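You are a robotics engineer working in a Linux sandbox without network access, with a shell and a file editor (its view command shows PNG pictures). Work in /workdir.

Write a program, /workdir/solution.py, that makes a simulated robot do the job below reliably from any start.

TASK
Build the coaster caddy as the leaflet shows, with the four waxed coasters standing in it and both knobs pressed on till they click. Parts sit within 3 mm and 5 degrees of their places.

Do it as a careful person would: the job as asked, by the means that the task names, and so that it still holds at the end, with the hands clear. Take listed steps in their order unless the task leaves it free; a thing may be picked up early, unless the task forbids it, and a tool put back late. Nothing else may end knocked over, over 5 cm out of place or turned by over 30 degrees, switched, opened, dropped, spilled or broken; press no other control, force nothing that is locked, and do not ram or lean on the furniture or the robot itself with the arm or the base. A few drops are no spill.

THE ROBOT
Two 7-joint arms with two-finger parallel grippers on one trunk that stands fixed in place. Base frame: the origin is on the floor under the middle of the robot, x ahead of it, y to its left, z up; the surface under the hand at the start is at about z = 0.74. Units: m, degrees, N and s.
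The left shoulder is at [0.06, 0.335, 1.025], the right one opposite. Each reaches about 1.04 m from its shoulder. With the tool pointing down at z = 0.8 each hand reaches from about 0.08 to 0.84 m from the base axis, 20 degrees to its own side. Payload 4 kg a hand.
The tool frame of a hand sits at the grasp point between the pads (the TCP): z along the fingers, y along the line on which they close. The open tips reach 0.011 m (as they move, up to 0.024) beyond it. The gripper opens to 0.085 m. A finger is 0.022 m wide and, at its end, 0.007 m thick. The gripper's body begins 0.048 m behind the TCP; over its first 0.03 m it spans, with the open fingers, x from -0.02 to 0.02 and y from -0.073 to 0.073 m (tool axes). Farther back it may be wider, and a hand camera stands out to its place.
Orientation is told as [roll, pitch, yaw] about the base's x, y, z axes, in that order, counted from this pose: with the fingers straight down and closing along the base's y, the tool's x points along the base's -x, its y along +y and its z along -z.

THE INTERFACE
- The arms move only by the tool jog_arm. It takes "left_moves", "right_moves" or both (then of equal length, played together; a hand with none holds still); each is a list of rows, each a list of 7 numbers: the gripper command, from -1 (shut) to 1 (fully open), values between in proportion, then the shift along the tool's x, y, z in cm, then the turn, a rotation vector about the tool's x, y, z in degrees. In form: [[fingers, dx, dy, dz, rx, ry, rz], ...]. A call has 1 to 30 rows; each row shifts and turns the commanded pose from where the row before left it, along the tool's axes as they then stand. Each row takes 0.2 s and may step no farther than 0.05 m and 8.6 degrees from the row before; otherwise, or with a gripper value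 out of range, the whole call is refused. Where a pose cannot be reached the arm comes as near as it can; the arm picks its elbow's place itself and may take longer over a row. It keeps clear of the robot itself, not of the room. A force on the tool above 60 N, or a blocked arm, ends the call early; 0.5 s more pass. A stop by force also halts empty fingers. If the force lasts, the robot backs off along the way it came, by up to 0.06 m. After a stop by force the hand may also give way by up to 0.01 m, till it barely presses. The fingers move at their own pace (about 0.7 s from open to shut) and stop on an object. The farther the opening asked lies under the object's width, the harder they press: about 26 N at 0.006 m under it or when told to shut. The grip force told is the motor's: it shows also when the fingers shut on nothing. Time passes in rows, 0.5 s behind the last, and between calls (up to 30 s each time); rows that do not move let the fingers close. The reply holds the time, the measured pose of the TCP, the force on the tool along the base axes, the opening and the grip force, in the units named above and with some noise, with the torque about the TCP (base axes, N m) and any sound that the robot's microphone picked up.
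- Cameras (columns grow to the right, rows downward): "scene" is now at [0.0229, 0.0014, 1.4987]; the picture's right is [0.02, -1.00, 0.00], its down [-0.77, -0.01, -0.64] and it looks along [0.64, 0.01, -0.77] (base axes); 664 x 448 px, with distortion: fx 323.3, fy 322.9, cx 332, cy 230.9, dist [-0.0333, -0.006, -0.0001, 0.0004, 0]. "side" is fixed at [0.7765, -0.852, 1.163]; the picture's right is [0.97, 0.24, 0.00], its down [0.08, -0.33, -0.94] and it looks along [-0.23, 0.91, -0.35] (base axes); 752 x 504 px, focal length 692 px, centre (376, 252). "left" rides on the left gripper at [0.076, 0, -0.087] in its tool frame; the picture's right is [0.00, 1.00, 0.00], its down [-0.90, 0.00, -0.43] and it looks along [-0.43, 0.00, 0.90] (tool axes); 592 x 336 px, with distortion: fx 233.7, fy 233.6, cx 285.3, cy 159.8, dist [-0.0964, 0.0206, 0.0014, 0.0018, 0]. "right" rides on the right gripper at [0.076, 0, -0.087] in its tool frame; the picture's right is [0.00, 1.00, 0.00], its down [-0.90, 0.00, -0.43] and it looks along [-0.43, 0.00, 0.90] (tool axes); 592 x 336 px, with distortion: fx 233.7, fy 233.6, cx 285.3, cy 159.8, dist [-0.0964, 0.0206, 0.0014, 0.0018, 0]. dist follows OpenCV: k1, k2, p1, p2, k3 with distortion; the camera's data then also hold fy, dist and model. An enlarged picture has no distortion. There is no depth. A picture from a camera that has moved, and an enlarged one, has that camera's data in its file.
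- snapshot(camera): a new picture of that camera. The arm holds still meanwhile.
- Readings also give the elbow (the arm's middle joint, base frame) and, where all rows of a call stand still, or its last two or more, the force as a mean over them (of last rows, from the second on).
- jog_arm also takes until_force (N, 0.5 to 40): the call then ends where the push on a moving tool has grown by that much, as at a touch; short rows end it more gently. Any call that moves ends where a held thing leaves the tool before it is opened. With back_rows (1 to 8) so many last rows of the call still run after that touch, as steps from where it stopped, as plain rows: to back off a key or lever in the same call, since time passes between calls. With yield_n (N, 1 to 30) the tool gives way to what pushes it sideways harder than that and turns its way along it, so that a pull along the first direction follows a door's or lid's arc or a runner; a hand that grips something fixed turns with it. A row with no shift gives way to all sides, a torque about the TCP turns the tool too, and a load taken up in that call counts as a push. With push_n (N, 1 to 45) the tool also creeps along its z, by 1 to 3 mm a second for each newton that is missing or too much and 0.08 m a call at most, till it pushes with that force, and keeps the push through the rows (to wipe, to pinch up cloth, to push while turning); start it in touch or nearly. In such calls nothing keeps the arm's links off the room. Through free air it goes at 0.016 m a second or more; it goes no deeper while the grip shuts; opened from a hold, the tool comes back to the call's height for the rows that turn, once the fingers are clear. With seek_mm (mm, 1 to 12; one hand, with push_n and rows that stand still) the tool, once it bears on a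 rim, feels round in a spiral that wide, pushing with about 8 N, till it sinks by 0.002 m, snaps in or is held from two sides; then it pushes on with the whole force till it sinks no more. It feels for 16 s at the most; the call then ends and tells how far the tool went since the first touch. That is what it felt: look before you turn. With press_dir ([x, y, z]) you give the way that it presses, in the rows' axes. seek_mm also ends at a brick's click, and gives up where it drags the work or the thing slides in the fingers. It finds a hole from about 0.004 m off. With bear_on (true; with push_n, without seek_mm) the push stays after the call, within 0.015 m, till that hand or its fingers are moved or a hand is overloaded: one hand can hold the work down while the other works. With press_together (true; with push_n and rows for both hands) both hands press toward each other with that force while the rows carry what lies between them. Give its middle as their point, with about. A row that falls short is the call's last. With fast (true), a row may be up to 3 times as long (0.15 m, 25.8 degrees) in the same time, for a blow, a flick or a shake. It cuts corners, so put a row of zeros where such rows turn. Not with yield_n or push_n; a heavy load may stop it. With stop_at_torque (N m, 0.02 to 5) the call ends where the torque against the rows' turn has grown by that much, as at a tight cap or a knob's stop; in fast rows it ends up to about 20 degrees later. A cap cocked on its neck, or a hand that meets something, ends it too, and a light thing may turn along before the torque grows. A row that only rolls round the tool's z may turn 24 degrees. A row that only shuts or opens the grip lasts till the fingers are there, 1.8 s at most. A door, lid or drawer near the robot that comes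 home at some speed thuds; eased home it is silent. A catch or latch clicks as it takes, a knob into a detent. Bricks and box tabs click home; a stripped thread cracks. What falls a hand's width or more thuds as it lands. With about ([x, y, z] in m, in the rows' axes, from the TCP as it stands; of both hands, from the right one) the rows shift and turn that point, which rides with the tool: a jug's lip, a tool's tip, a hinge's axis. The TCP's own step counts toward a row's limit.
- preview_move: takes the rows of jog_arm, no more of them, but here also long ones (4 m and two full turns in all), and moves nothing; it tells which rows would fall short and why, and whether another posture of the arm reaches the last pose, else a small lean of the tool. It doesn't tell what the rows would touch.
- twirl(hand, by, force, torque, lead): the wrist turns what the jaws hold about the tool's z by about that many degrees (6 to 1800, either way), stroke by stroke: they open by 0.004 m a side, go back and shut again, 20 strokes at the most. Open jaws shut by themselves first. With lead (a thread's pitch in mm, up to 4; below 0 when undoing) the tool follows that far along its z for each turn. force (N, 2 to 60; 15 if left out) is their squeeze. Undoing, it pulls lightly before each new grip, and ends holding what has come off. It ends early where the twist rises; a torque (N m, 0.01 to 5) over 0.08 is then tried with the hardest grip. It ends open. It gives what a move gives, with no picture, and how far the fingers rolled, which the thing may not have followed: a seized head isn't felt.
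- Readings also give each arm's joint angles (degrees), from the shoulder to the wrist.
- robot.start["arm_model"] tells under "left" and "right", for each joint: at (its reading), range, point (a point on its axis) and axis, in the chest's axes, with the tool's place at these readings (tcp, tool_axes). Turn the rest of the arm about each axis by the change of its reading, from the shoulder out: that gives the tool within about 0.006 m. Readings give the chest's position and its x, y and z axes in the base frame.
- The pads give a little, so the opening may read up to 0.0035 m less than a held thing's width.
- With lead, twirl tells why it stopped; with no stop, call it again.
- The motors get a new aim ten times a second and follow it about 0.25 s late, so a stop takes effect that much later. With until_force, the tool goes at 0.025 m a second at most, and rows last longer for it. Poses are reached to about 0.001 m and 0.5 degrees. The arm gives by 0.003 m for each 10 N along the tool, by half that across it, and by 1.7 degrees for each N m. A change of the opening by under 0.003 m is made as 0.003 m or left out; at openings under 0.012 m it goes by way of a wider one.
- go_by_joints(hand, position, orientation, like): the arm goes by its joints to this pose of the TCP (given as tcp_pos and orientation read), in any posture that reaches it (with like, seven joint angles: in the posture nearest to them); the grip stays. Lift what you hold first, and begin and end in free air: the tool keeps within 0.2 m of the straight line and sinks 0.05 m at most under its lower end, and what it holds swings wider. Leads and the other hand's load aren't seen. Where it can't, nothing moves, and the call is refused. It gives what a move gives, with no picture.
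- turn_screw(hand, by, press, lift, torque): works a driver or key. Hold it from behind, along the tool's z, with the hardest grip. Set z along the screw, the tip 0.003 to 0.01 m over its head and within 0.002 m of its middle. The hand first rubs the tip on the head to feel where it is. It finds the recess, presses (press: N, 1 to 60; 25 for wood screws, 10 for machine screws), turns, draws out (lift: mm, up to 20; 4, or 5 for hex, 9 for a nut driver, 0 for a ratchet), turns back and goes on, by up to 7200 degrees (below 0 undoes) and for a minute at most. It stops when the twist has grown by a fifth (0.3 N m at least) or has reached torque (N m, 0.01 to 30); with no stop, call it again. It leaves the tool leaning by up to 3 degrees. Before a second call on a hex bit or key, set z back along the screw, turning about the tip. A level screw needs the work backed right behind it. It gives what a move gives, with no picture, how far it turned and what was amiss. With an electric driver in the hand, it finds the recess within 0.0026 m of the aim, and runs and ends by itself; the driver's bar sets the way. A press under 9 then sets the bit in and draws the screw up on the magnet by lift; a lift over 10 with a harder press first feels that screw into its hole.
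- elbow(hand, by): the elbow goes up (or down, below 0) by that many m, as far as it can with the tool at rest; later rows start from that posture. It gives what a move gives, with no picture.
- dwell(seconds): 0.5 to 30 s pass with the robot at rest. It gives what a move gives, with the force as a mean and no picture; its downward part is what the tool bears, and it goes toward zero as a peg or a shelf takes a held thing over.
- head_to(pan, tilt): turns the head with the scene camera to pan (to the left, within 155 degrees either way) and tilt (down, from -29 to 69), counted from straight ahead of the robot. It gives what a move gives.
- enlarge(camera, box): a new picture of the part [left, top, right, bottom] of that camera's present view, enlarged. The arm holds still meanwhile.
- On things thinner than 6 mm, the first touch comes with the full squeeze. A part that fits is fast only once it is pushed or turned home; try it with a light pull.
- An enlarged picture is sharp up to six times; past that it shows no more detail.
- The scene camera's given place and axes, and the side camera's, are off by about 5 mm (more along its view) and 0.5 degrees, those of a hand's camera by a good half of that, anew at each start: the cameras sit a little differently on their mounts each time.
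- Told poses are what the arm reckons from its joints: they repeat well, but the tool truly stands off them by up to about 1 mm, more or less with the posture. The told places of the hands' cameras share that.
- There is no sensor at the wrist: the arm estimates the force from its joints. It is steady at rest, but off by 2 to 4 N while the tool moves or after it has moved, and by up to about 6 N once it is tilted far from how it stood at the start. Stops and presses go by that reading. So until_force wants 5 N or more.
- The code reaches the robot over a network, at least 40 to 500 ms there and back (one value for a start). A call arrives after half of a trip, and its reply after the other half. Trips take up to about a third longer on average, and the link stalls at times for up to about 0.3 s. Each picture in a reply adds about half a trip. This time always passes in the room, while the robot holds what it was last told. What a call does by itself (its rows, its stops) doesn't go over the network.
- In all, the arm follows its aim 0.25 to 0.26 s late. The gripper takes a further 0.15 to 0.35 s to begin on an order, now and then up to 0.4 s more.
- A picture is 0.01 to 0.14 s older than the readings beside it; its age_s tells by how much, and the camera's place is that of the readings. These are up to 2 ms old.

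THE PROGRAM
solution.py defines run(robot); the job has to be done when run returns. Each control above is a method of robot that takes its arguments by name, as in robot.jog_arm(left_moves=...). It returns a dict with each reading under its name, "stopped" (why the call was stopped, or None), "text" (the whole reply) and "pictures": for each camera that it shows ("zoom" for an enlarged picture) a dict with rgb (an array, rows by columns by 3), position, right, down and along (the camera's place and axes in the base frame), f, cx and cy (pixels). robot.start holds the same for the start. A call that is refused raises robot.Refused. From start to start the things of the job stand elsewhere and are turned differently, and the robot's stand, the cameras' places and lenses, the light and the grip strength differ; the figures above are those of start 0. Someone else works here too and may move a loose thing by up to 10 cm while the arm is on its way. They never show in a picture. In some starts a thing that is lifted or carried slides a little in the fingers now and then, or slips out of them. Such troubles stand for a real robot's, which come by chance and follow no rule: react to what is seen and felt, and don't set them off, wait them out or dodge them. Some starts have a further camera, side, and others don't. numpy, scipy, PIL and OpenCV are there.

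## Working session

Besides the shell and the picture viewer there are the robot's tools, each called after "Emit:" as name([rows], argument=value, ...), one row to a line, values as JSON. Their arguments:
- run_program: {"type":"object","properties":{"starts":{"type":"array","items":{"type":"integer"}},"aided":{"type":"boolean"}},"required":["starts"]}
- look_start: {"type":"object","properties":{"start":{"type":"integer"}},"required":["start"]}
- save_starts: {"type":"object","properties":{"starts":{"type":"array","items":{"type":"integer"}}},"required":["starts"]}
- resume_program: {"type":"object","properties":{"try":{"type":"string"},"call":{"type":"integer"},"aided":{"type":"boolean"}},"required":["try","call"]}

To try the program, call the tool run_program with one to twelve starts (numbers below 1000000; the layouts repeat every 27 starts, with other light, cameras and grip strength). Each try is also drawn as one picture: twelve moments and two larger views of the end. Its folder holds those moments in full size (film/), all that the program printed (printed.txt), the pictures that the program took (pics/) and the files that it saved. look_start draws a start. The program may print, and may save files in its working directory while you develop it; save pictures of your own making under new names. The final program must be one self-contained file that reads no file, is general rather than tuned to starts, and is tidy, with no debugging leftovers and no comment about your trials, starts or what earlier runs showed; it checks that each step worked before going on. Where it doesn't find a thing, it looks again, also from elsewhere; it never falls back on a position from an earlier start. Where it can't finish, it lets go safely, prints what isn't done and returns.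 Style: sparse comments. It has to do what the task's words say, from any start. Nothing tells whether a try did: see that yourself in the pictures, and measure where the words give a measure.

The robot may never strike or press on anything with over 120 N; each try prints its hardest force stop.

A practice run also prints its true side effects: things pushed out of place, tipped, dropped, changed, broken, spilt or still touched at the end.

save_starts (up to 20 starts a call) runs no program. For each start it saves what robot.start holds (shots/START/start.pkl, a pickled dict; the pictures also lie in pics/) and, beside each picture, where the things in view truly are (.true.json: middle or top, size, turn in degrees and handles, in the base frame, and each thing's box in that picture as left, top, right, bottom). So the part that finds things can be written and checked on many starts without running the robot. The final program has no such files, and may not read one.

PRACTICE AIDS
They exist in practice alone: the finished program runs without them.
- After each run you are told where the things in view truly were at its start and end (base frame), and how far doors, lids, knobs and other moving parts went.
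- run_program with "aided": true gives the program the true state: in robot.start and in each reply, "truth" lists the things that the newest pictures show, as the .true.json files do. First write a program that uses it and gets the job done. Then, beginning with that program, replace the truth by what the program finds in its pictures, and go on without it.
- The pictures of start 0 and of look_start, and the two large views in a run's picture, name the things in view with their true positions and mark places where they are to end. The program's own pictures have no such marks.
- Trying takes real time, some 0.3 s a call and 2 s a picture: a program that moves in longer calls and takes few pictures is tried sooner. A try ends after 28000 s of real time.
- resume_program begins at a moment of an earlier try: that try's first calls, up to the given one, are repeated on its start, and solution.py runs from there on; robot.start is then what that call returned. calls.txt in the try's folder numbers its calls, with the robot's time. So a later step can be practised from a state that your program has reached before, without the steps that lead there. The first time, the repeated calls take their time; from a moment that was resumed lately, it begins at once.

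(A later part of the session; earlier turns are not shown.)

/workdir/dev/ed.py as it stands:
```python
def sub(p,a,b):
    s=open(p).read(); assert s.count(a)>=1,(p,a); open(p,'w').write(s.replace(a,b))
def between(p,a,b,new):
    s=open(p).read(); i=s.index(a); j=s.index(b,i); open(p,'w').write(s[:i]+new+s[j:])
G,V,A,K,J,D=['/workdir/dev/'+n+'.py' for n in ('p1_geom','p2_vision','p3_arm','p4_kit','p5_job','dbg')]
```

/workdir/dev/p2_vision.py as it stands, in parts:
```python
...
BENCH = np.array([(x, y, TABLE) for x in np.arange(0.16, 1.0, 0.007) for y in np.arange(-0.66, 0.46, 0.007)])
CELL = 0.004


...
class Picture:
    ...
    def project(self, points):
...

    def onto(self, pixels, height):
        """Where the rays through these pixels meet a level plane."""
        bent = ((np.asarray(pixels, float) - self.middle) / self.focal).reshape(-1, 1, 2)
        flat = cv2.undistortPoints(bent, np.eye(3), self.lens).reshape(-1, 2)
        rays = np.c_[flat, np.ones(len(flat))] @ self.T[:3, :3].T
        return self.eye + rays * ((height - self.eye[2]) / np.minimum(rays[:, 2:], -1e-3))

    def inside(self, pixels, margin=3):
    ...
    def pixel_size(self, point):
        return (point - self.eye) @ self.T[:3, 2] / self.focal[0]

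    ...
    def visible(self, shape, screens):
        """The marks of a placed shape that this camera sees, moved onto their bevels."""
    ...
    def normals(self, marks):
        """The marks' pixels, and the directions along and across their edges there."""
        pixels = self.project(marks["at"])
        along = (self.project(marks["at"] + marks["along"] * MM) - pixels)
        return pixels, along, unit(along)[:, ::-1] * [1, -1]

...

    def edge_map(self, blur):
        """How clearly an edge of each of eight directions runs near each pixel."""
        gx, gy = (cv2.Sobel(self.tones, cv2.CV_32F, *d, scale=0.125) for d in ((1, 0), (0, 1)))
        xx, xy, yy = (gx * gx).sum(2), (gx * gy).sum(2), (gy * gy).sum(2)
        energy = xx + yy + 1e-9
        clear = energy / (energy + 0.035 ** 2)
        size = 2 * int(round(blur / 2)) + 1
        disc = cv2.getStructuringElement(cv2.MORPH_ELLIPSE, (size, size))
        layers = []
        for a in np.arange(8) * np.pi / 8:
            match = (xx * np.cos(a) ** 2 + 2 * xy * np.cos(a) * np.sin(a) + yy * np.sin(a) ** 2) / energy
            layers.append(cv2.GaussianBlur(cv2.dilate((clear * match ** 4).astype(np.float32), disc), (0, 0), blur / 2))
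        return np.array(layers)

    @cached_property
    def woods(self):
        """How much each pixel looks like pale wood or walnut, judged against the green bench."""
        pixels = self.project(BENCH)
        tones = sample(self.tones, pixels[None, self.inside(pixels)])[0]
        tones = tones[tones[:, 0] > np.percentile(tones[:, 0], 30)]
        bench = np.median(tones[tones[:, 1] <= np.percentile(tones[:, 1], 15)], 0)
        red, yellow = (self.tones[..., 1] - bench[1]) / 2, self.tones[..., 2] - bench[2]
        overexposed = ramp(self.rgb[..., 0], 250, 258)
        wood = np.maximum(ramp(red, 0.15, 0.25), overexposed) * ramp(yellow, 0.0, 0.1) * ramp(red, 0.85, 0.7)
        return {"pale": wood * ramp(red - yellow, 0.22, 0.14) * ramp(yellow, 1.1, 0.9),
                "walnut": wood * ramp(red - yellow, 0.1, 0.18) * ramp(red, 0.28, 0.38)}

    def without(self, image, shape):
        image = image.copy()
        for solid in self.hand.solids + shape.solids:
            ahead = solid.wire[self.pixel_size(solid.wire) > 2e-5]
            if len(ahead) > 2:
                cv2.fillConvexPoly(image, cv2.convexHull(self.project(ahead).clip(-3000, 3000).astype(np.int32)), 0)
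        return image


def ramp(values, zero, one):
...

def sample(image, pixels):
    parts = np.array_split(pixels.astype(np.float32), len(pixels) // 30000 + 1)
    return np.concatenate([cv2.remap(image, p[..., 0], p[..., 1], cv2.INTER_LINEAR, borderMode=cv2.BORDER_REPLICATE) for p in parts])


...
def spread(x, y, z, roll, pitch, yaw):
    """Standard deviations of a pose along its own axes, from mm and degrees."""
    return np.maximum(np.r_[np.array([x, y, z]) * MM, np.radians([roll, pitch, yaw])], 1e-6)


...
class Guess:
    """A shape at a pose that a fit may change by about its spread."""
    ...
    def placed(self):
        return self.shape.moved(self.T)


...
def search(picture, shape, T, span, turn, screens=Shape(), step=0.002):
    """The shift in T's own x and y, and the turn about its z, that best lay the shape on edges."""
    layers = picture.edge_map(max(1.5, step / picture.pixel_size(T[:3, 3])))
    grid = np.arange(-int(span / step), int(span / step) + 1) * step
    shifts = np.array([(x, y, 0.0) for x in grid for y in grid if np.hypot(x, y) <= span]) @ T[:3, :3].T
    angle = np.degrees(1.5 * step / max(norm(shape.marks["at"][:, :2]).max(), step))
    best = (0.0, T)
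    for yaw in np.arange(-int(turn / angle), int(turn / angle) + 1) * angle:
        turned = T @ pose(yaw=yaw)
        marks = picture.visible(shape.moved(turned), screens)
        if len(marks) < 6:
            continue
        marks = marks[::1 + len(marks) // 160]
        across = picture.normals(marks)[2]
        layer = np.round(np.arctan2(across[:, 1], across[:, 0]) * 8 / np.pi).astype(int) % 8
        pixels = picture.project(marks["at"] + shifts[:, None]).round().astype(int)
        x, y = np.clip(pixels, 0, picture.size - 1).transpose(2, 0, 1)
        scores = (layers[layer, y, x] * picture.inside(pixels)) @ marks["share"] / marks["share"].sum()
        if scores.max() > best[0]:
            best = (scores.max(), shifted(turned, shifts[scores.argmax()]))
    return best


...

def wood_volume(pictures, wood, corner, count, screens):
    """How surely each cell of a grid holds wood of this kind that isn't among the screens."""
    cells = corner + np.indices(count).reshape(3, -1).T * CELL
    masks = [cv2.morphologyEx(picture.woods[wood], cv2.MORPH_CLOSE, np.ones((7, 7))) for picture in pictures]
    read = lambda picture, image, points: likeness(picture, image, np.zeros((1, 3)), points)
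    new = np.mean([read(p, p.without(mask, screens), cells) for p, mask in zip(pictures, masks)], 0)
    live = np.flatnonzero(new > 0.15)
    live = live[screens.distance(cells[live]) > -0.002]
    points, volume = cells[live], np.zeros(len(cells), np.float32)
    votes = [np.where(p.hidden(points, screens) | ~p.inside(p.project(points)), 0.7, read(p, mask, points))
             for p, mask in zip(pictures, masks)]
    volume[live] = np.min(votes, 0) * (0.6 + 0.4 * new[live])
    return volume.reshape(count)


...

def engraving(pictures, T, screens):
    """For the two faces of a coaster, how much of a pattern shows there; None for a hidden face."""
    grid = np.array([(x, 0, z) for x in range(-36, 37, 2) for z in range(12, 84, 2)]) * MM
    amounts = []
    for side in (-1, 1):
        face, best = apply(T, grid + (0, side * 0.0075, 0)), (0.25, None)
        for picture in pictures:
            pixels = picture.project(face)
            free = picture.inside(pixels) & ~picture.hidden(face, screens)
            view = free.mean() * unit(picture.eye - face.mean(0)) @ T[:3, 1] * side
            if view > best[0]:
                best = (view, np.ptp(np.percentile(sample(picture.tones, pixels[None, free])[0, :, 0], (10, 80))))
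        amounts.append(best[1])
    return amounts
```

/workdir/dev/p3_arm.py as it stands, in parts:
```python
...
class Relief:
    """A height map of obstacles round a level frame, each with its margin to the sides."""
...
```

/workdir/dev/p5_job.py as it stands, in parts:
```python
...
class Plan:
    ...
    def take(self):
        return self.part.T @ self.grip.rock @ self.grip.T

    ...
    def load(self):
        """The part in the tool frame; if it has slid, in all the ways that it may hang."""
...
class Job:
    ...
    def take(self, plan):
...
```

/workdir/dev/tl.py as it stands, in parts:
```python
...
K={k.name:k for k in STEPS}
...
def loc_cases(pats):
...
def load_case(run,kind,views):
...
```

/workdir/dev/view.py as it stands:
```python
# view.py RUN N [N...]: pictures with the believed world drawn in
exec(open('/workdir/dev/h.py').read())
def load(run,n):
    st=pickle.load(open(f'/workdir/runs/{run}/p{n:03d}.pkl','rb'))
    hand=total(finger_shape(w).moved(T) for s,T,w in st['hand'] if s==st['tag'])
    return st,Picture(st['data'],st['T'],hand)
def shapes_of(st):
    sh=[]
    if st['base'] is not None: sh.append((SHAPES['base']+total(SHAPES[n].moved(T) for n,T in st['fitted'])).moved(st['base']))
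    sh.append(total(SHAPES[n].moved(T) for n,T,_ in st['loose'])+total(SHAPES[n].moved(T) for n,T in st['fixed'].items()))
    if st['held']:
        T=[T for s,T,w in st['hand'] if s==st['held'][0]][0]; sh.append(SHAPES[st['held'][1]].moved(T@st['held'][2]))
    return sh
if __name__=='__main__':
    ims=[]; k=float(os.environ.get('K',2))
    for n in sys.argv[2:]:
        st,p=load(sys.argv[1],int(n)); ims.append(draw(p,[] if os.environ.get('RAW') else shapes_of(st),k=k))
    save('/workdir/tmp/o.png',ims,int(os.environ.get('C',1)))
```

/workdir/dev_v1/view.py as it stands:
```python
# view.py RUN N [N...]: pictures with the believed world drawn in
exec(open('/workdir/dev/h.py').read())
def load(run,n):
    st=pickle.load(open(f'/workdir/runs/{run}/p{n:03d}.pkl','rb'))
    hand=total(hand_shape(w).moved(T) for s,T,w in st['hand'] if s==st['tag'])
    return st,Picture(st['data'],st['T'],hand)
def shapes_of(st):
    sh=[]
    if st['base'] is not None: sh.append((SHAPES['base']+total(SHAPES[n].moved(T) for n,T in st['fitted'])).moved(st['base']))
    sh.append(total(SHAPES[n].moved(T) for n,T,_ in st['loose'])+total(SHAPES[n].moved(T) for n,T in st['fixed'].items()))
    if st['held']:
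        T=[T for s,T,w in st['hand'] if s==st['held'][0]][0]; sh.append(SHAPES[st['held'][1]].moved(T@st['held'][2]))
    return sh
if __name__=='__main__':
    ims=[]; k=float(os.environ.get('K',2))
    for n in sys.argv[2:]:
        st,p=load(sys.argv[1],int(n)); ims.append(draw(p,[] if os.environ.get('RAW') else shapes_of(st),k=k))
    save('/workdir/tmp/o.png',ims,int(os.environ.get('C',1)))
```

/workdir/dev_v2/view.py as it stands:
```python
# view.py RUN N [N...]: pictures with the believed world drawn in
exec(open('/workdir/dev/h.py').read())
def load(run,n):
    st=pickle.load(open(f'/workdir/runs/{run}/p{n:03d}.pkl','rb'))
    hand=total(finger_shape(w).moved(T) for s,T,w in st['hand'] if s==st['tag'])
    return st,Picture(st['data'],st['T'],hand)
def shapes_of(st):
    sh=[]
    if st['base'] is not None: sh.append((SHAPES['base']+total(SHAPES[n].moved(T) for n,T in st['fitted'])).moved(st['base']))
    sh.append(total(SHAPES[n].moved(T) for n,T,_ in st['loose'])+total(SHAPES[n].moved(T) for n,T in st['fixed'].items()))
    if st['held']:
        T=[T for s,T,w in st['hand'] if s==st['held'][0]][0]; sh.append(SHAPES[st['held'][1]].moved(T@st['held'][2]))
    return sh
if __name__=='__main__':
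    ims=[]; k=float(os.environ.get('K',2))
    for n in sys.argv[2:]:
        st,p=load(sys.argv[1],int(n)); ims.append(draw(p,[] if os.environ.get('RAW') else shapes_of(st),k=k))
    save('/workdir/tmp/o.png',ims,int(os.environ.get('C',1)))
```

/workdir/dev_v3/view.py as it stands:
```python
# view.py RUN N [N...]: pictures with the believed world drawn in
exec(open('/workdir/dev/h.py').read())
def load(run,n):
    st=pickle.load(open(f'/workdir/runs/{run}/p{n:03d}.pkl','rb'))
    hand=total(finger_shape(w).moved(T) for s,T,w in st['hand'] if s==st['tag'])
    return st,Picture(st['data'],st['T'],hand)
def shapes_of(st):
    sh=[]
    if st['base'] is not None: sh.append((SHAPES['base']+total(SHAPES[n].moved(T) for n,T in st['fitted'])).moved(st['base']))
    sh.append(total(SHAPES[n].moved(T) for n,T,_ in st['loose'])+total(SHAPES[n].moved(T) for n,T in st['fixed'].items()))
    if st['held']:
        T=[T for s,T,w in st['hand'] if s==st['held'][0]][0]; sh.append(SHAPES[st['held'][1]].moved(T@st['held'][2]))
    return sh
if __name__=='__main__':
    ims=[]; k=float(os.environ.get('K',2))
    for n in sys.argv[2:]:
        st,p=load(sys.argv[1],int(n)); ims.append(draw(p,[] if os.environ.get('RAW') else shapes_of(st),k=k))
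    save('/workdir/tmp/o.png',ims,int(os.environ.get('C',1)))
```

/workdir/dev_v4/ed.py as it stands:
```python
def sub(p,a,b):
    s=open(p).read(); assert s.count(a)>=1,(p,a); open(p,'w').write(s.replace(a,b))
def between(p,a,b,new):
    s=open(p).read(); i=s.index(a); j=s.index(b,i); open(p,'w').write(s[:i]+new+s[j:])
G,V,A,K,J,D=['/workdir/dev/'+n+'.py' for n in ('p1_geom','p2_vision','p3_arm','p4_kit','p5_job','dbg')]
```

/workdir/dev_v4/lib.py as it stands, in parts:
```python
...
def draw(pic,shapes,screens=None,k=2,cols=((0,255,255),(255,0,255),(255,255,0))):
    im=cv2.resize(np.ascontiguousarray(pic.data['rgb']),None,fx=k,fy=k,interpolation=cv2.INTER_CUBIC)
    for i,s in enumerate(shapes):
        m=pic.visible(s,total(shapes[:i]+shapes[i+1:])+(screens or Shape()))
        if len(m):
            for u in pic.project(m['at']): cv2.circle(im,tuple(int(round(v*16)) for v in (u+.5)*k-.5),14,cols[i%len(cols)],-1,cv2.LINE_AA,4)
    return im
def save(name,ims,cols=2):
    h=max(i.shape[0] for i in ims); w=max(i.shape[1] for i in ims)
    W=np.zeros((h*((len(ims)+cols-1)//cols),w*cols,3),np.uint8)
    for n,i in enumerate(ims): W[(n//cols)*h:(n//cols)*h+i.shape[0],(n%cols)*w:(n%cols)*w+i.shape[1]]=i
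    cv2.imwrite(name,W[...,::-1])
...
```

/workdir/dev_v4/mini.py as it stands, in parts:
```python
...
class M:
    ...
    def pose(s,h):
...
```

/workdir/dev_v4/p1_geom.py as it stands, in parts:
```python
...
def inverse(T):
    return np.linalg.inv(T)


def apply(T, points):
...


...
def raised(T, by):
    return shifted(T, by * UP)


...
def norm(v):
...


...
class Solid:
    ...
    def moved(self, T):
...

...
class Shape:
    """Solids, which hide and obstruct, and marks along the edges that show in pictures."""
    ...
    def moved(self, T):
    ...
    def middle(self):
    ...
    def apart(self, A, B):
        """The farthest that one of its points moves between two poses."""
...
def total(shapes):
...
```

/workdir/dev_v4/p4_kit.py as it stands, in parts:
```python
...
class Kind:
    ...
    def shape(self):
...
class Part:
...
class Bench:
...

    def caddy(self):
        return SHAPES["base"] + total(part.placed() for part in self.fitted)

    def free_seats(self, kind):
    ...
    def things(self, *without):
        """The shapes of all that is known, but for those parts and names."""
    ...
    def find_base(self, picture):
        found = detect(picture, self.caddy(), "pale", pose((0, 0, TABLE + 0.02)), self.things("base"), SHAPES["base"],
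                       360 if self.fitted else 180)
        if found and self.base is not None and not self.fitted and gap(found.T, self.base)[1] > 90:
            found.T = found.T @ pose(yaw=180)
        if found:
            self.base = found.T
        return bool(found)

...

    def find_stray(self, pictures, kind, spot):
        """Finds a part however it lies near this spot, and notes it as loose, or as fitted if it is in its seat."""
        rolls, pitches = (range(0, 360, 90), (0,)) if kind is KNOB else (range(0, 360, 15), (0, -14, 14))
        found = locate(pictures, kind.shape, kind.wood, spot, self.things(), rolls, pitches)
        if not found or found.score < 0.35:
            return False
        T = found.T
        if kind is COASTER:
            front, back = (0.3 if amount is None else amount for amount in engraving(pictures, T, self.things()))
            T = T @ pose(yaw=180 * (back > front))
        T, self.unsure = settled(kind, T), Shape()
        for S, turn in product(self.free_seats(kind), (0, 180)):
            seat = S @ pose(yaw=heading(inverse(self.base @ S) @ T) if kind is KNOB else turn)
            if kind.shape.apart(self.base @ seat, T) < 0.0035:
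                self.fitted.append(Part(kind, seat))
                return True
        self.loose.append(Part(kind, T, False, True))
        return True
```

View /workdir/tmp/o.png

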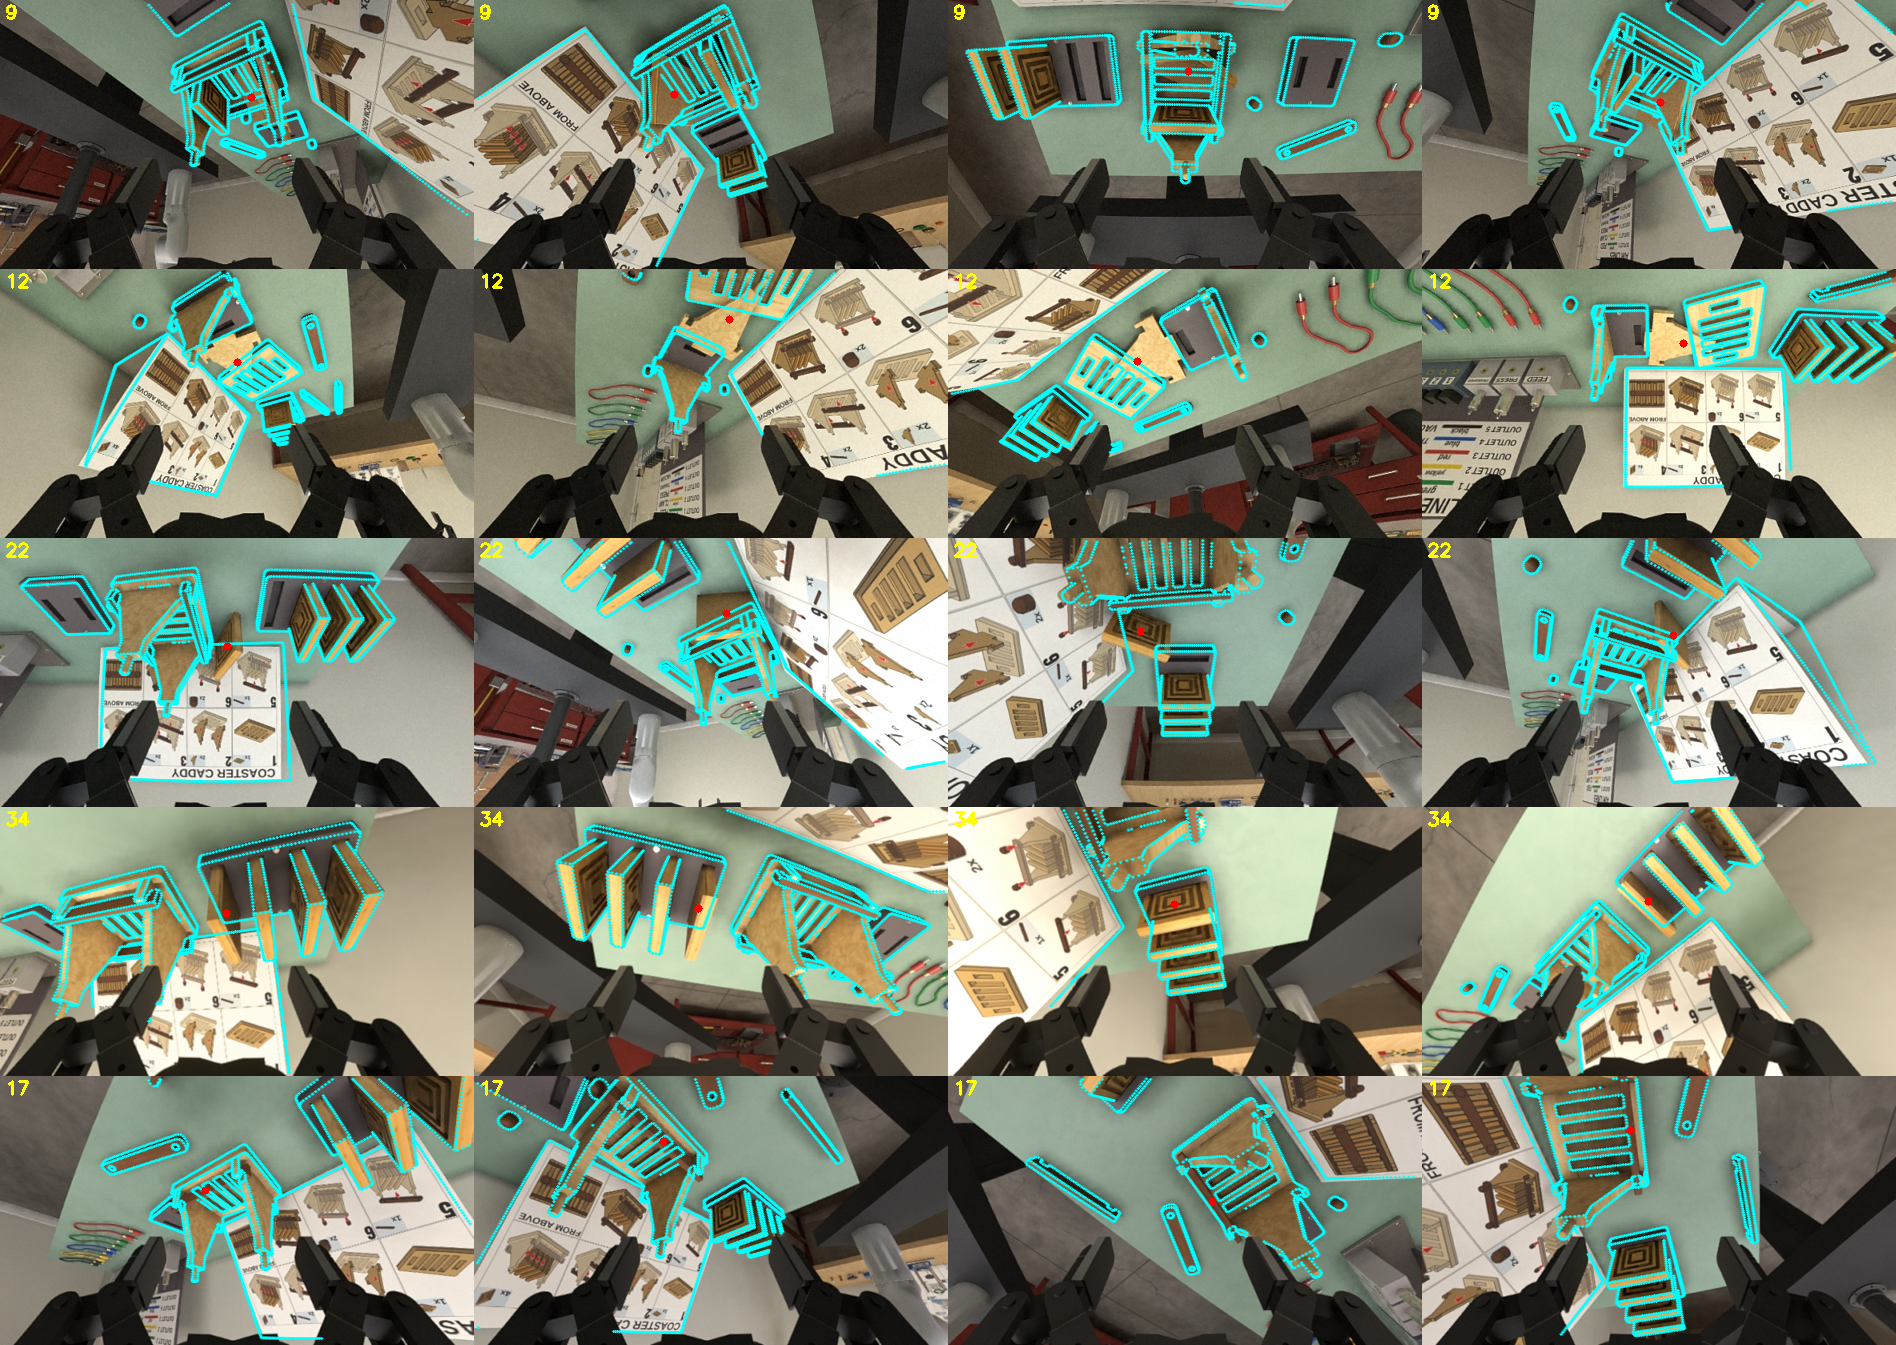

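```bash
cd /workdir && cat > tmp/e.py <<'E'
exec(open('/workdir/dev/ed.py').read())
between(V,'    def edge_map(self, blur):','    @cached_property\n    def woods','''    @cached_property
    def edges(self):
        """How clearly an edge of each of eight directions runs through each pixel."""
        gx, gy = (cv2.Sobel(self.tones, cv2.CV_32F, *d, scale=0.125) for d in ((1, 0), (0, 1)))
        xx, xy, yy = (gx * gx).sum(2), (gx * gy).sum(2), (gy * gy).sum(2)
        energy = xx + yy + 1e-9
        clear = energy / (energy + 0.035 ** 2)
        return np.array([clear * ((xx * np.cos(a) ** 2 + 2 * xy * np.cos(a) * np.sin(a) + yy * np.sin(a) ** 2) / energy) ** 4
                         for a in np.arange(8) * np.pi / 8], np.float32)

    def depth(self, shape):
        """How far ahead each pixel meets the hand or this shape."""
        rays = self.rays(np.indices(self.size).T.reshape(-1, 2)).reshape(*self.size[::-1], 3)
        depth = np.full(rays.shape[:2], 9.0, np.float32)
        for solid in self.hand.solids + shape.solids:
            near = self.without(np.ones_like(depth), Shape([solid]), False) == 0
            slope = rays[near] @ solid.planes[:, :3].T
            enter = np.where(slope < -1e-6, (solid.planes[:, :3] @ self.eye + solid.planes[:, 3]) / -np.minimum(slope, -1e-6), 0)
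            depth[near] = np.minimum(depth[near], enter.max(1))
        return depth

''')
sub(V,'''    def onto(self, pixels, height):
        """Where the rays through these pixels meet a level plane."""
        bent = ((np.asarray(pixels, float) - self.middle) / self.focal).reshape(-1, 1, 2)
        flat = cv2.undistortPoints(bent, np.eye(3), self.lens).reshape(-1, 2)
        rays = np.c_[flat, np.ones(len(flat))] @ self.T[:3, :3].T
        return self.eye + rays * ((height - self.eye[2]) / np.minimum(rays[:, 2:], -1e-3))
''','''    def rays(self, pixels):
        flat = cv2.undistortPoints(((pixels - self.middle) / self.focal)[:, None], np.eye(3), self.lens)[:, 0]
        return np.c_[flat, np.ones(len(flat))] @ self.T[:3, :3].T
''')
sub(V,'''    def without(self, image, shape):
        image = image.copy()
        for solid in self.hand.solids + shape.solids:
''','''    def without(self, image, shape, hand=True):
        image = image.copy()
        for solid in self.hand.solids * hand + shape.solids:
''')
sub(V,'''def sample(image, pixels):''','''def widened(layers, blur):
    disc = cv2.getStructuringElement(cv2.MORPH_ELLIPSE, (2 * int(round(blur / 2)) + 1,) * 2)
    return np.array([cv2.GaussianBlur(cv2.dilate(layer, disc), (0, 0), blur / 2) for layer in layers])


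def direction_of(x, y):
    return np.rint(np.arctan2(y, x) * np.float32(8 / np.pi)).astype(np.int32) & 7


def sample(image, pixels):''')
sub(V,'picture.edge_map(max(1.5, step / picture.pixel_size(T[:3, 3])))','widened(picture.edges, max(1.5, step / picture.pixel_size(T[:3, 3])))')
sub(V,'''        across = picture.normals(marks)[2]
        layer = np.round(np.arctan2(across[:, 1], across[:, 0]) * 8 / np.pi).astype(int) % 8
''','''        layer = direction_of(*picture.normals(marks)[2].T)
''')
between(V,'def wood_volume(','def engraving(','''class Evidence:
    """Rates many poses of a part at once, by the edges and the wood in a picture that known things don't explain."""

    def __init__(self, picture, shape, wood, screens, same_wood):
        self.picture, self.depth = picture, picture.depth(screens).ravel()
        known, marks = np.zeros_like(picture.edges), picture.visible(screens, Shape())
        pixels, along, across = picture.normals(marks)
        for turn, step in product((-1, 0, 1), (-1.3, 0, 1.3)):
            x, y = np.clip(pixels + step * along, 0, picture.size - 1).round().astype(int).T
            known[(direction_of(*across.T) + turn) % 8, y, x] = 1
        self.edges = picture.edges * (1 - 0.8 * np.array([cv2.dilate(layer, np.ones((5, 5))) for layer in known]))
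        self.wood = cv2.morphologyEx(picture.woods[wood], cv2.MORPH_CLOSE, np.ones((7, 7)))
        self.new = cv2.erode(picture.without(self.wood, same_wood), np.ones((3, 3)))
        weights = np.cumsum(shape.marks["share"] * np.where(shape.marks["smooth"], 0.1, 1.0))
        marks = shape.marks[np.searchsorted(weights, np.linspace(0.5, 71.5, 72) / 72 * weights[-1])]
        self.at, self.along, self.n1, self.n2 = (marks[name].T.astype(np.float32) for name in ("at", "along", "n1", "n2"))
        self.sharp = ~marks["smooth"]

    def focus(self, blur):
        layers = widened(self.edges, blur)
        self.layers = (layers - cv2.GaussianBlur(layers.mean(0), (0, 0), 8) - 0.1).ravel()
        wood, new = widened([self.wood, self.new], blur + 3)
        self.colour = (0.6 * (wood - 1) + 0.1 * new).ravel()

    def rate(self, poses):
        picture = self.picture
        seen = (inverse(picture.T) @ poses).astype(np.float32)
        R, t = seen[:, :3, :3], seen[:, :3, 3:]
        (x, y, z), (u, v, w) = (R @ self.at + t).swapaxes(0, 1), (R @ self.along).swapaxes(0, 1)
        eye = -(R * t).sum(1)
        f1, f2 = (eye @ n > (n * self.at).sum(0) for n in (self.n1, self.n2))
        x, y = x / np.maximum(z, 0.01), y / np.maximum(z, 0.01)
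        r = np.minimum(x * x + y * y, 2.5)
        gain = 1 + r * (float(picture.lens[0]) + r * float(picture.lens[1]))
        i, j = ((a * gain * float(f) + float(c + 0.5)).astype(np.int32) for a, f, c in zip((x, y), picture.focal, picture.middle))
        width, height = picture.size.tolist()
        index = (j * width + i).clip(0, width * height - 1)
        free = (i > 0) & (i < width) & (j > 0) & (j < height) & (z < self.depth.take(index) + 0.004)
        edge = self.layers.take(direction_of(v - y * w, x * w - u) * (width * height) + index)
        return ((self.colour.take(index) + edge * ((f1 ^ f2) | (f1 & self.sharp))) * free).mean(1)


def climb(evidence, poses):
    """The best poses that random steps from these lead to, best first."""
    random = np.random.default_rng(0)
    rate = lambda poses: np.concatenate([sum(e.rate(part) for e in evidence) for part in np.array_split(poses, len(poses) // 500 + 1)])
    for blur, keep, rounds in ((6, 3000, 15), (4, 1000, 50), (2.5, 250, 100), (1.5, 60, 100)):
        for e in evidence:
            e.focus(blur)
        scores = rate(poses)
        order = np.argsort(-scores)
        cells = np.floor(poses[order, :3, 1:].reshape(-1, 9) / np.tile((0.3, 0.3, 0.008), 3))
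        order = order[np.sort(np.unique(cells, axis=0, return_index=True)[1])[:keep]]
        poses, scores = poses[order], scores[order]
        for _ in range(rounds):
            steps = random.normal(size=(len(poses), 6)) * (random.random((len(poses), 6)) < 0.5) * spread(*[blur] * 6)
            tries = poses.copy()
            tries[:, :3, 3] += (poses[:, :3, :3] @ steps[:, :3, None])[..., 0]
            tries[:, :3, :3] = poses[:, :3, :3] @ Rotation.from_rotvec(steps[:, 3:]).as_matrix()
            new = rate(tries)
            poses[new > scores], scores = tries[new > scores], np.maximum(scores, new)
    return poses[np.argsort(-scores)]


def locate(pictures, shape, wood, starts, screens, same_wood):
    """The best fit of a part that lies in any way, from pictures of several sides and poses to start from."""
    centre = pose(shape.middle())
    centred = shape.moved(inverse(centre))
    evidence = [Evidence(picture, centred, wood, screens, same_wood) for picture in pictures]

    def tried(T):
        guess = fit(pictures, Guess(centred, T, spread(5, 5, 5, 5, 5, 5)), screens, 0.003)
        guess.score = np.mean([e.rate(guess.T[None]) for e in evidence])
        return guess

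    chosen = []
    for T in climb(evidence, starts @ centre):
        chosen += [T] if len(chosen) < 5 and all(centred.apart(T, other) > 0.005 for other in chosen) else []
    flips = [pose(), pose(roll=180), pose(pitch=180), pose(yaw=180)]
    best = max((tried(T @ F) for T, F in product(chosen, flips)), key=lambda guess: guess.score)
    best.shape, best.T = shape, best.T @ inverse(centre)
    return best


''')
sub(V,'CELL = 0.004\n','')
between(K,'    def find_stray(','        T = found.T\n','''    def resting_poses(self, kind, spot, count=120000):
        """Many ways in which a part might have come to rest near a spot."""
        random = np.random.default_rng(0)
        angles = random.uniform(-180, 180, (count, 3))
        level = random.random((count, 2)) < 0.6
        angles[:, :2] = np.where(level, np.round(angles[:, :2] / 90) * 90, angles[:, :2])
        angles[:, 1] *= np.where(random.random(count) < 0.8, 0.15 * ~level[:, 1], 1.0)
        poses = np.tile(np.eye(4), (count, 1, 1))
        poses[:, :3, :3] = Rotation.from_euler("xyz", angles, degrees=True).as_matrix()
        poses[:, :2, 3] = spot[:2] + random.normal(0, 0.06, (count, 2)) - (poses[:, :2, :3] @ kind.shape.middle())
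        ground = Relief(pose(spot), self.off_bench, (self.things(), 0))
        lifts = []
        for point in random.permutation(kind.shape.marks["at"])[:60]:
            at = poses[:, :3, :3] @ point + poses[:, :3, 3]
            lifts.append(np.maximum(ground.top[(*ground.cells(at).T,)], TABLE) - at[:, 2])
        poses[:, 2, 3] = np.max(lifts, 0)
        homes = [self.base @ S for S in self.free_seats(kind)]
        homes += [self.fixed[name] @ S for name, (held, slots) in HOLDERS.items() if held is kind for S in slots]
        return np.vstack([poses, [raised(T, z) for T in homes for z in np.arange(0, 0.03, 0.004)]])

    def find_stray(self, pictures, kind, spot):
        """Finds a part however it lies near this spot, and notes it as loose, or as fitted if it is in its seat."""
        other_wood = [part for part in self.loose if part.kind.wood != kind.wood]
        same_wood = self.things(*self.fixed, "base", *other_wood) + self.caddy(kind.wood).moved(self.base)
        found = locate(pictures, kind.shape, kind.wood, self.resting_poses(kind, spot), self.things(), same_wood)
        if found.score < 0.1:
            return False
''')
sub(K,'''    def caddy(self):
        return SHAPES["base"] + total(part.placed() for part in self.fitted)
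''','''    def caddy(self, wood=None):
        parts = total(part.placed() for part in self.fitted if wood in (None, part.kind.wood))
        return parts if wood == "walnut" else SHAPES["base"] + parts
''')
E
python3 tmp/e.py; grep -n "onto(" dev/p*.py; cat > tmp/l1.py <<'E'
exec(open('/workdir/dev/tl.py').read())
cs=list(loc_cases(os.environ.get('P','023 024 025 026').split()))
_loc=locate; R=[None]
def locate(*a): R[0]=_loc(*a); return R[0]
ids=[int(a) for a in sys.argv[2:]] or range(len(cs))
for i in list(ids)[int(sys.argv[1])::2]:
    run,kind,views=cs[i]
    b,pics,spot,t=load_case(run,kind,views); k=K[kind]
    t0=time.time(); b.find_stray(pics,k,spot); f=R[0]
    c=apply(f.T,k.shape.middle()); pickle.dump(f.T,open('tmp/found_%d.pkl'%i,'wb'))
    print(i,run,kind,t and (t['centre'],t['tilt']),'off %.0f'%(norm(spot[:2]-t['centre'][:2])*1000 if t else -1),'| score %.3f match %.2f err %.0f'%(f.score,f.match,norm(c-t['centre'])*1000 if t else -1),'%.0fs'%(time.time()-t0),flush=True)
E
cat > tmp/l.sh <<'E'
cd /workdir; export OMP_NUM_THREADS=1 OPENBLAS_NUM_THREADS=1
(python3 tmp/l1.py 0 "$@" > tmp/l1a.txt & python3 tmp/l1.py 1 "$@" > tmp/l1b.txt; wait); sort -n tmp/l1a.txt tmp/l1b.txt
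E
sh tmp/l.sh 2 3 9 11 12 13 17 22 26 32 34 14
```

```text
2 024_start0 rail ([0.6, -0.046, 0.745], 90) off 12 | score 0.257 match 0.68 err 1 5s
3 024_start1 coaster ([0.299, 0.003, 0.787], 90) off 41 | score 0.335 match 0.60 err 1 6s
9 024_start6 coaster ([0.544, 0.02, 0.818], 113) off 49 | score 0.187 match 0.55 err 2 5s
11 024_start8 coaster ([0.494, -0.027, 0.761], 17) off 119 | score 0.275 match 0.41 err 2 4s
12 024_start9 end piece ([0.548, -0.176, 0.766], 89) off 85 | score 0.255 match 0.64 err 2 5s
13 025_start11 rail ([0.479, 0.056, 0.787], 0) off 26 | score 0.125 match 0.61 err 2 6s
14 025_start11 rail ([0.479, 0.056, 0.787], 0) off 26 | score 0.070 match 0.41 err 103 5s
17 025_start2 rail ([0.655, -0.038, 0.787], 0) off 65 | score 0.136 match 0.61 err 1 4s
22 025_start57 coaster ([0.606, 0.082, 0.787], 90) off 51 | score 0.278 match 0.62 err 2 6s
26 025_start63 knob ([0.494, -0.415, 0.75], 90) off 86 | score 0.085 match 0.77 err 1 4s
32 026_start13 rail ([0.365, -0.052, 0.745], 90) off 31 | score 0.180 match 0.29 err 2 5s
34 026_start17 coaster ([0.477, 0.209, 0.792], 90) off 1 | score 0.265 match 0.59 err 1 7s
```

```bash
cd /workdir && sh tmp/l.sh 0 1 4 5 6 7 8 10 15 16 18 19 20 21 23 24 25 27 28 29 30 31 33 35 36 | cut -d' ' -f1-3,7-; cat > tmp/l2.py <<'E'
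exec(open('/workdir/dev/tl.py').read())
cs=list(loc_cases('023 024 025 026'.split()))
_loc=locate; R=[None]
def locate(*a): R[0]=_loc(*a); return R[0]
for i in [2,3,5,9,13,22,26,33,34,36][int(sys.argv[1])::2]:
    run,kind,views=cs[i]; out=[]
    for k in STEPS:
        b,pics,spot,t=load_case(run,kind,views)
        b.loose.append(Part(K[kind],pickle.load(open('tmp/found_%d.pkl'%i,'rb'))))
        b.find_stray(pics,k,spot); f=R[0]; out.append('%s %.3f %.2f n%d'%(k.name[:4],f.score,f.match,f.seen))
    print(i,' | '.join(out),flush=True)
E
export OMP_NUM_THREADS=1 OPENBLAS_NUM_THREADS=1; (python3 tmp/l2.py 0 > tmp/l1a.txt & python3 tmp/l2.py 1 > tmp/l1b.txt; wait); sort -n tmp/l1a.txt tmp/l1b.txt
```

```text
0 023_start57 end 0.831], 0) off 6 | score 0.230 match 0.64 err 1 5s
1 023_start57 end 0.831], 0) off 392 | score 0.058 match 0.55 err 2 4s
4 024_start11 coaster 90) off 82 | score 0.379 match 0.72 err 1 7s
5 024_start12 coaster 90) off 17 | score 0.329 match 0.65 err 1 6s
6 024_start3 coaster 90) off 97 | score 0.316 match 0.67 err 0 6s
7 024_start4 rail 0) off 5 | score 0.194 match 0.45 err 2 6s
8 024_start5 rail 0) off 30 | score 0.234 match 0.57 err 1 6s
10 024_start7 coaster 90) off 51 | score 0.341 match 0.55 err 2 6s
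15 025_start19 rail 6) off 38 | score 0.132 match 0.49 err 1 7s
16 025_start19 rail 6) off 38 | score 0.002 match 0.00 err 150 4s
18 025_start2 rail 0) off 65 | score 0.022 match 0.38 err 138 5s
19 025_start3 rail 0) off 43 | score 0.121 match 0.69 err 2 6s
20 025_start55 rail 0) off 65 | score 0.020 match 0.49 err 44 6s
21 025_start57 rail 0) off 44 | score 0.139 match 0.64 err 1 6s
23 025_start58 rail 0) off 66 | score 0.100 match 0.43 err 1 7s
24 025_start58 rail 0) off 66 | score 0.059 match 0.54 err 131 5s
25 025_start63 rail 0) off 35 | score 0.136 match 0.78 err 1 7s
27 025_start65 rail 0) off 27 | score 0.130 match 0.62 err 0 7s
28 025_start65 rail 0) off 27 | score 0.060 match 0.60 err 141 5s
29 025_start66 rail 0) off 19 | score 0.125 match 0.71 err 2 7s
30 025_start8 rail 0) off 8 | score 0.093 match 0.47 err 1 7s
31 025_start8 rail 0) off 8 | score 0.032 match 0.65 err 47 6s
33 026_start14 handle 0.746], 0) off 27 | score 0.392 match 0.68 err 1 7s
35 026_start17 coaster 90) off 1 | score 0.265 match 0.58 err 1 6s
36 026_start2 coaster 90) off 28 | score 0.358 match 0.67 err 1 6s
2 end  0.032 0.33 n421 | rail 0.013 0.35 n72 | coas 0.049 0.37 n185 | hand 0.022 0.39 n260 | knob 0.002 0.00 n0Traceback (most recent call last):
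  File "/workdir/tmp/l2.py", line 10, in <module>
    b.find_stray(pics,k,spot); f=R[0]; out.append('%s %.3f %.2f n%d'%(k.name[:4],f.score,f.match,f.seen))
    ~~~~~~~~~~~~^^^^^^^^^^^^^
  File "/workdir/dev/p4_kit.py", line 294, in find_stray
    found = locate(pictures, kind.shape, kind.wood, self.resting_poses(kind, spot), self.things(), same_wood)
                                                    ~~~~~~~~~~~~~~~~~~^^^^^^^^^^^^
  File "/workdir/dev/p4_kit.py", line 288, in resting_poses
    return np.vstack([poses, [raised(T, z) for T in homes for z in np.arange(0, 0.03, 0.004)]])
           ~~~~~~~~~^^^^^^^^^^^^^^^^^^^^^^^^^^^^^^^^^^^^^^^^^^^^^^^^^^^^^^^^^^^^^^^^^^^^^^^^^^^
    return _nx.concatenate(arrs, 0, dtype=dtype, casting=casting)
           ~~~~~~~~~~~~~~~^^^^^^^^^^^^^^^^^^^^^^^^^^^^^^^^^^^^^^^
ValueError: all the input arrays must have same number of dimensions, but the array at index 0 has 3 dimension(s) and the array at index 1 has 2 dimension(s)
Traceback (most recent call last):
  File "/workdir/tmp/l2.py", line 10, in <module>
    b.find_stray(pics,k,spot); f=R[0]; out.append('%s %.3f %.2f n%d'%(k.name[:4],f.score,f.match,f.seen))
    ~~~~~~~~~~~~^^^^^^^^^^^^^
  File "/workdir/dev/p4_kit.py", line 294, in find_stray
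    found = locate(pictures, kind.shape, kind.wood, self.resting_poses(kind, spot), self.things(), same_wood)
                                                    ~~~~~~~~~~~~~~~~~~^^^^^^^^^^^^
  File "/workdir/dev/p4_kit.py", line 288, in resting_poses
    return np.vstack([poses, [raised(T, z) for T in homes for z in np.arange(0, 0.03, 0.004)]])
           ~~~~~~~~~^^^^^^^^^^^^^^^^^^^^^^^^^^^^^^^^^^^^^^^^^^^^^^^^^^^^^^^^^^^^^^^^^^^^^^^^^^^
ValueError: all the input arrays must have same number of dimensions, but the array at index 0 has 3 dimension(s) and the array at index 1 has 2 dimension(s)
```

```bash
cd /workdir && cat > tmp/e.py <<'E'
exec(open('/workdir/dev/ed.py').read())
sub(K,'''np.vstack([poses, [raised(T, z) for T in homes for z in np.arange(0, 0.03, 0.004)]])''','''np.array([*poses, *(raised(T, z) for T in homes for z in np.arange(0, 0.03, 0.004))])''')
sub(V,'''        return ((self.colour.take(index) + edge * ((f1 ^ f2) | (f1 & self.sharp))) * free).mean(1)
''','''        facing = (f1 ^ f2) | (f1 & self.sharp)
        return (self.colour.take(index) * free).mean(1) + (edge * (facing & free)).sum(1) / (facing.sum(1) + 2)
''')
sub(V,'(0.6 * (wood - 1) + 0.1 * new)','(wood - 1 + 0.15 * new)')
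E
python3 tmp/e.py; cat > tmp/l3.py <<'E'
exec(open('/workdir/dev/tl.py').read())
cs=list(loc_cases('023 024 025 026'.split()))
_fit=fit; L=[]
def fit(*a,**k):
    g=_fit(*a,**k); L.append(g); return g
ims=[]
for i in map(int,sys.argv[1:]):
    run,kind,views=cs[i]; b,pics,spot,t=load_case(run,kind,views); L.clear(); things=b.things()
    b.find_stray(pics,K[kind],spot); print(i,kind)
    for g in sorted(L,key=lambda g:-g.score)[:6]: print('   %.3f m %.2f'%(g.score,g.match),g.T[2,:3],g.T[:3,3]*1000)
    g=max(L,key=lambda g:g.score)
    for p in pics:
        u=p.project(g.placed().middle()); im=draw(p,[g.placed()],things,k=2.5); im=np.pad(im,((240,240),(240,240),(0,0))); x,y=(u*2.5).astype(int); ims.append(im[y+60:y+420,x:x+480])
save('tmp/o.png',ims,4)
E
python3 tmp/l3.py 7 32 11
```

```text
7 rail
   0.210 m 0.45 [-0.   -0.02 -1.  ] [ 464.42 -276.37  760.68]
   0.209 m 0.46 [-0.   -0.02 -1.  ] [ 464.59 -276.39  749.66]
   0.208 m 0.46 [-0.   -0.01 -1.  ] [ 464.55 -276.34  749.66]
   0.208 m 0.46 [ 0.    0.02 -1.  ] [ 464.56 -276.34  749.65]
   0.208 m 0.35 [-0.   -0.27 -0.96] [ 467.86 -276.26  750.05]
   0.207 m 0.46 [-0.   -0.02 -1.  ] [ 464.61 -276.4   749.71]
32 rail
   0.197 m 0.29 [ 0.01 -0.71 -0.71] [358.59 -52.47 752.3 ]
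   0.152 m 0.30 [-0.01  0.71 -0.71] [366.37 -53.1  744.47]
   0.145 m 0.30 [-0.01 -0.84  0.54] [366.29 -51.81 747.83]
   0.144 m 0.37 [-0.12 -0.13  0.98] [371.85 -52.9  744.25]
   0.139 m 0.37 [0.12 0.13 0.98] [371.85 -52.89 744.09]
   0.138 m 0.40 [-0.07 -0.13  0.99] [371.96 -53.6  743.56]
11 coaster
   0.363 m 0.41 [ 0.01 -0.96  0.29] [497.38 -72.71 746.64]
   0.362 m 0.34 [-0.01  0.95  0.3 ] [492.79 -28.   761.36]
   0.361 m 0.36 [0.02 0.95 0.31] [492.73 -27.9  761.19]
   0.359 m 0.40 [-0.01 -0.96  0.29] [492.02 -27.44 760.64]
   0.359 m 0.36 [0.02 0.95 0.31] [492.79 -27.96 761.19]
   0.359 m 0.42 [-0.29 -0.96 -0.01] [491.9  -27.54 760.61]
```

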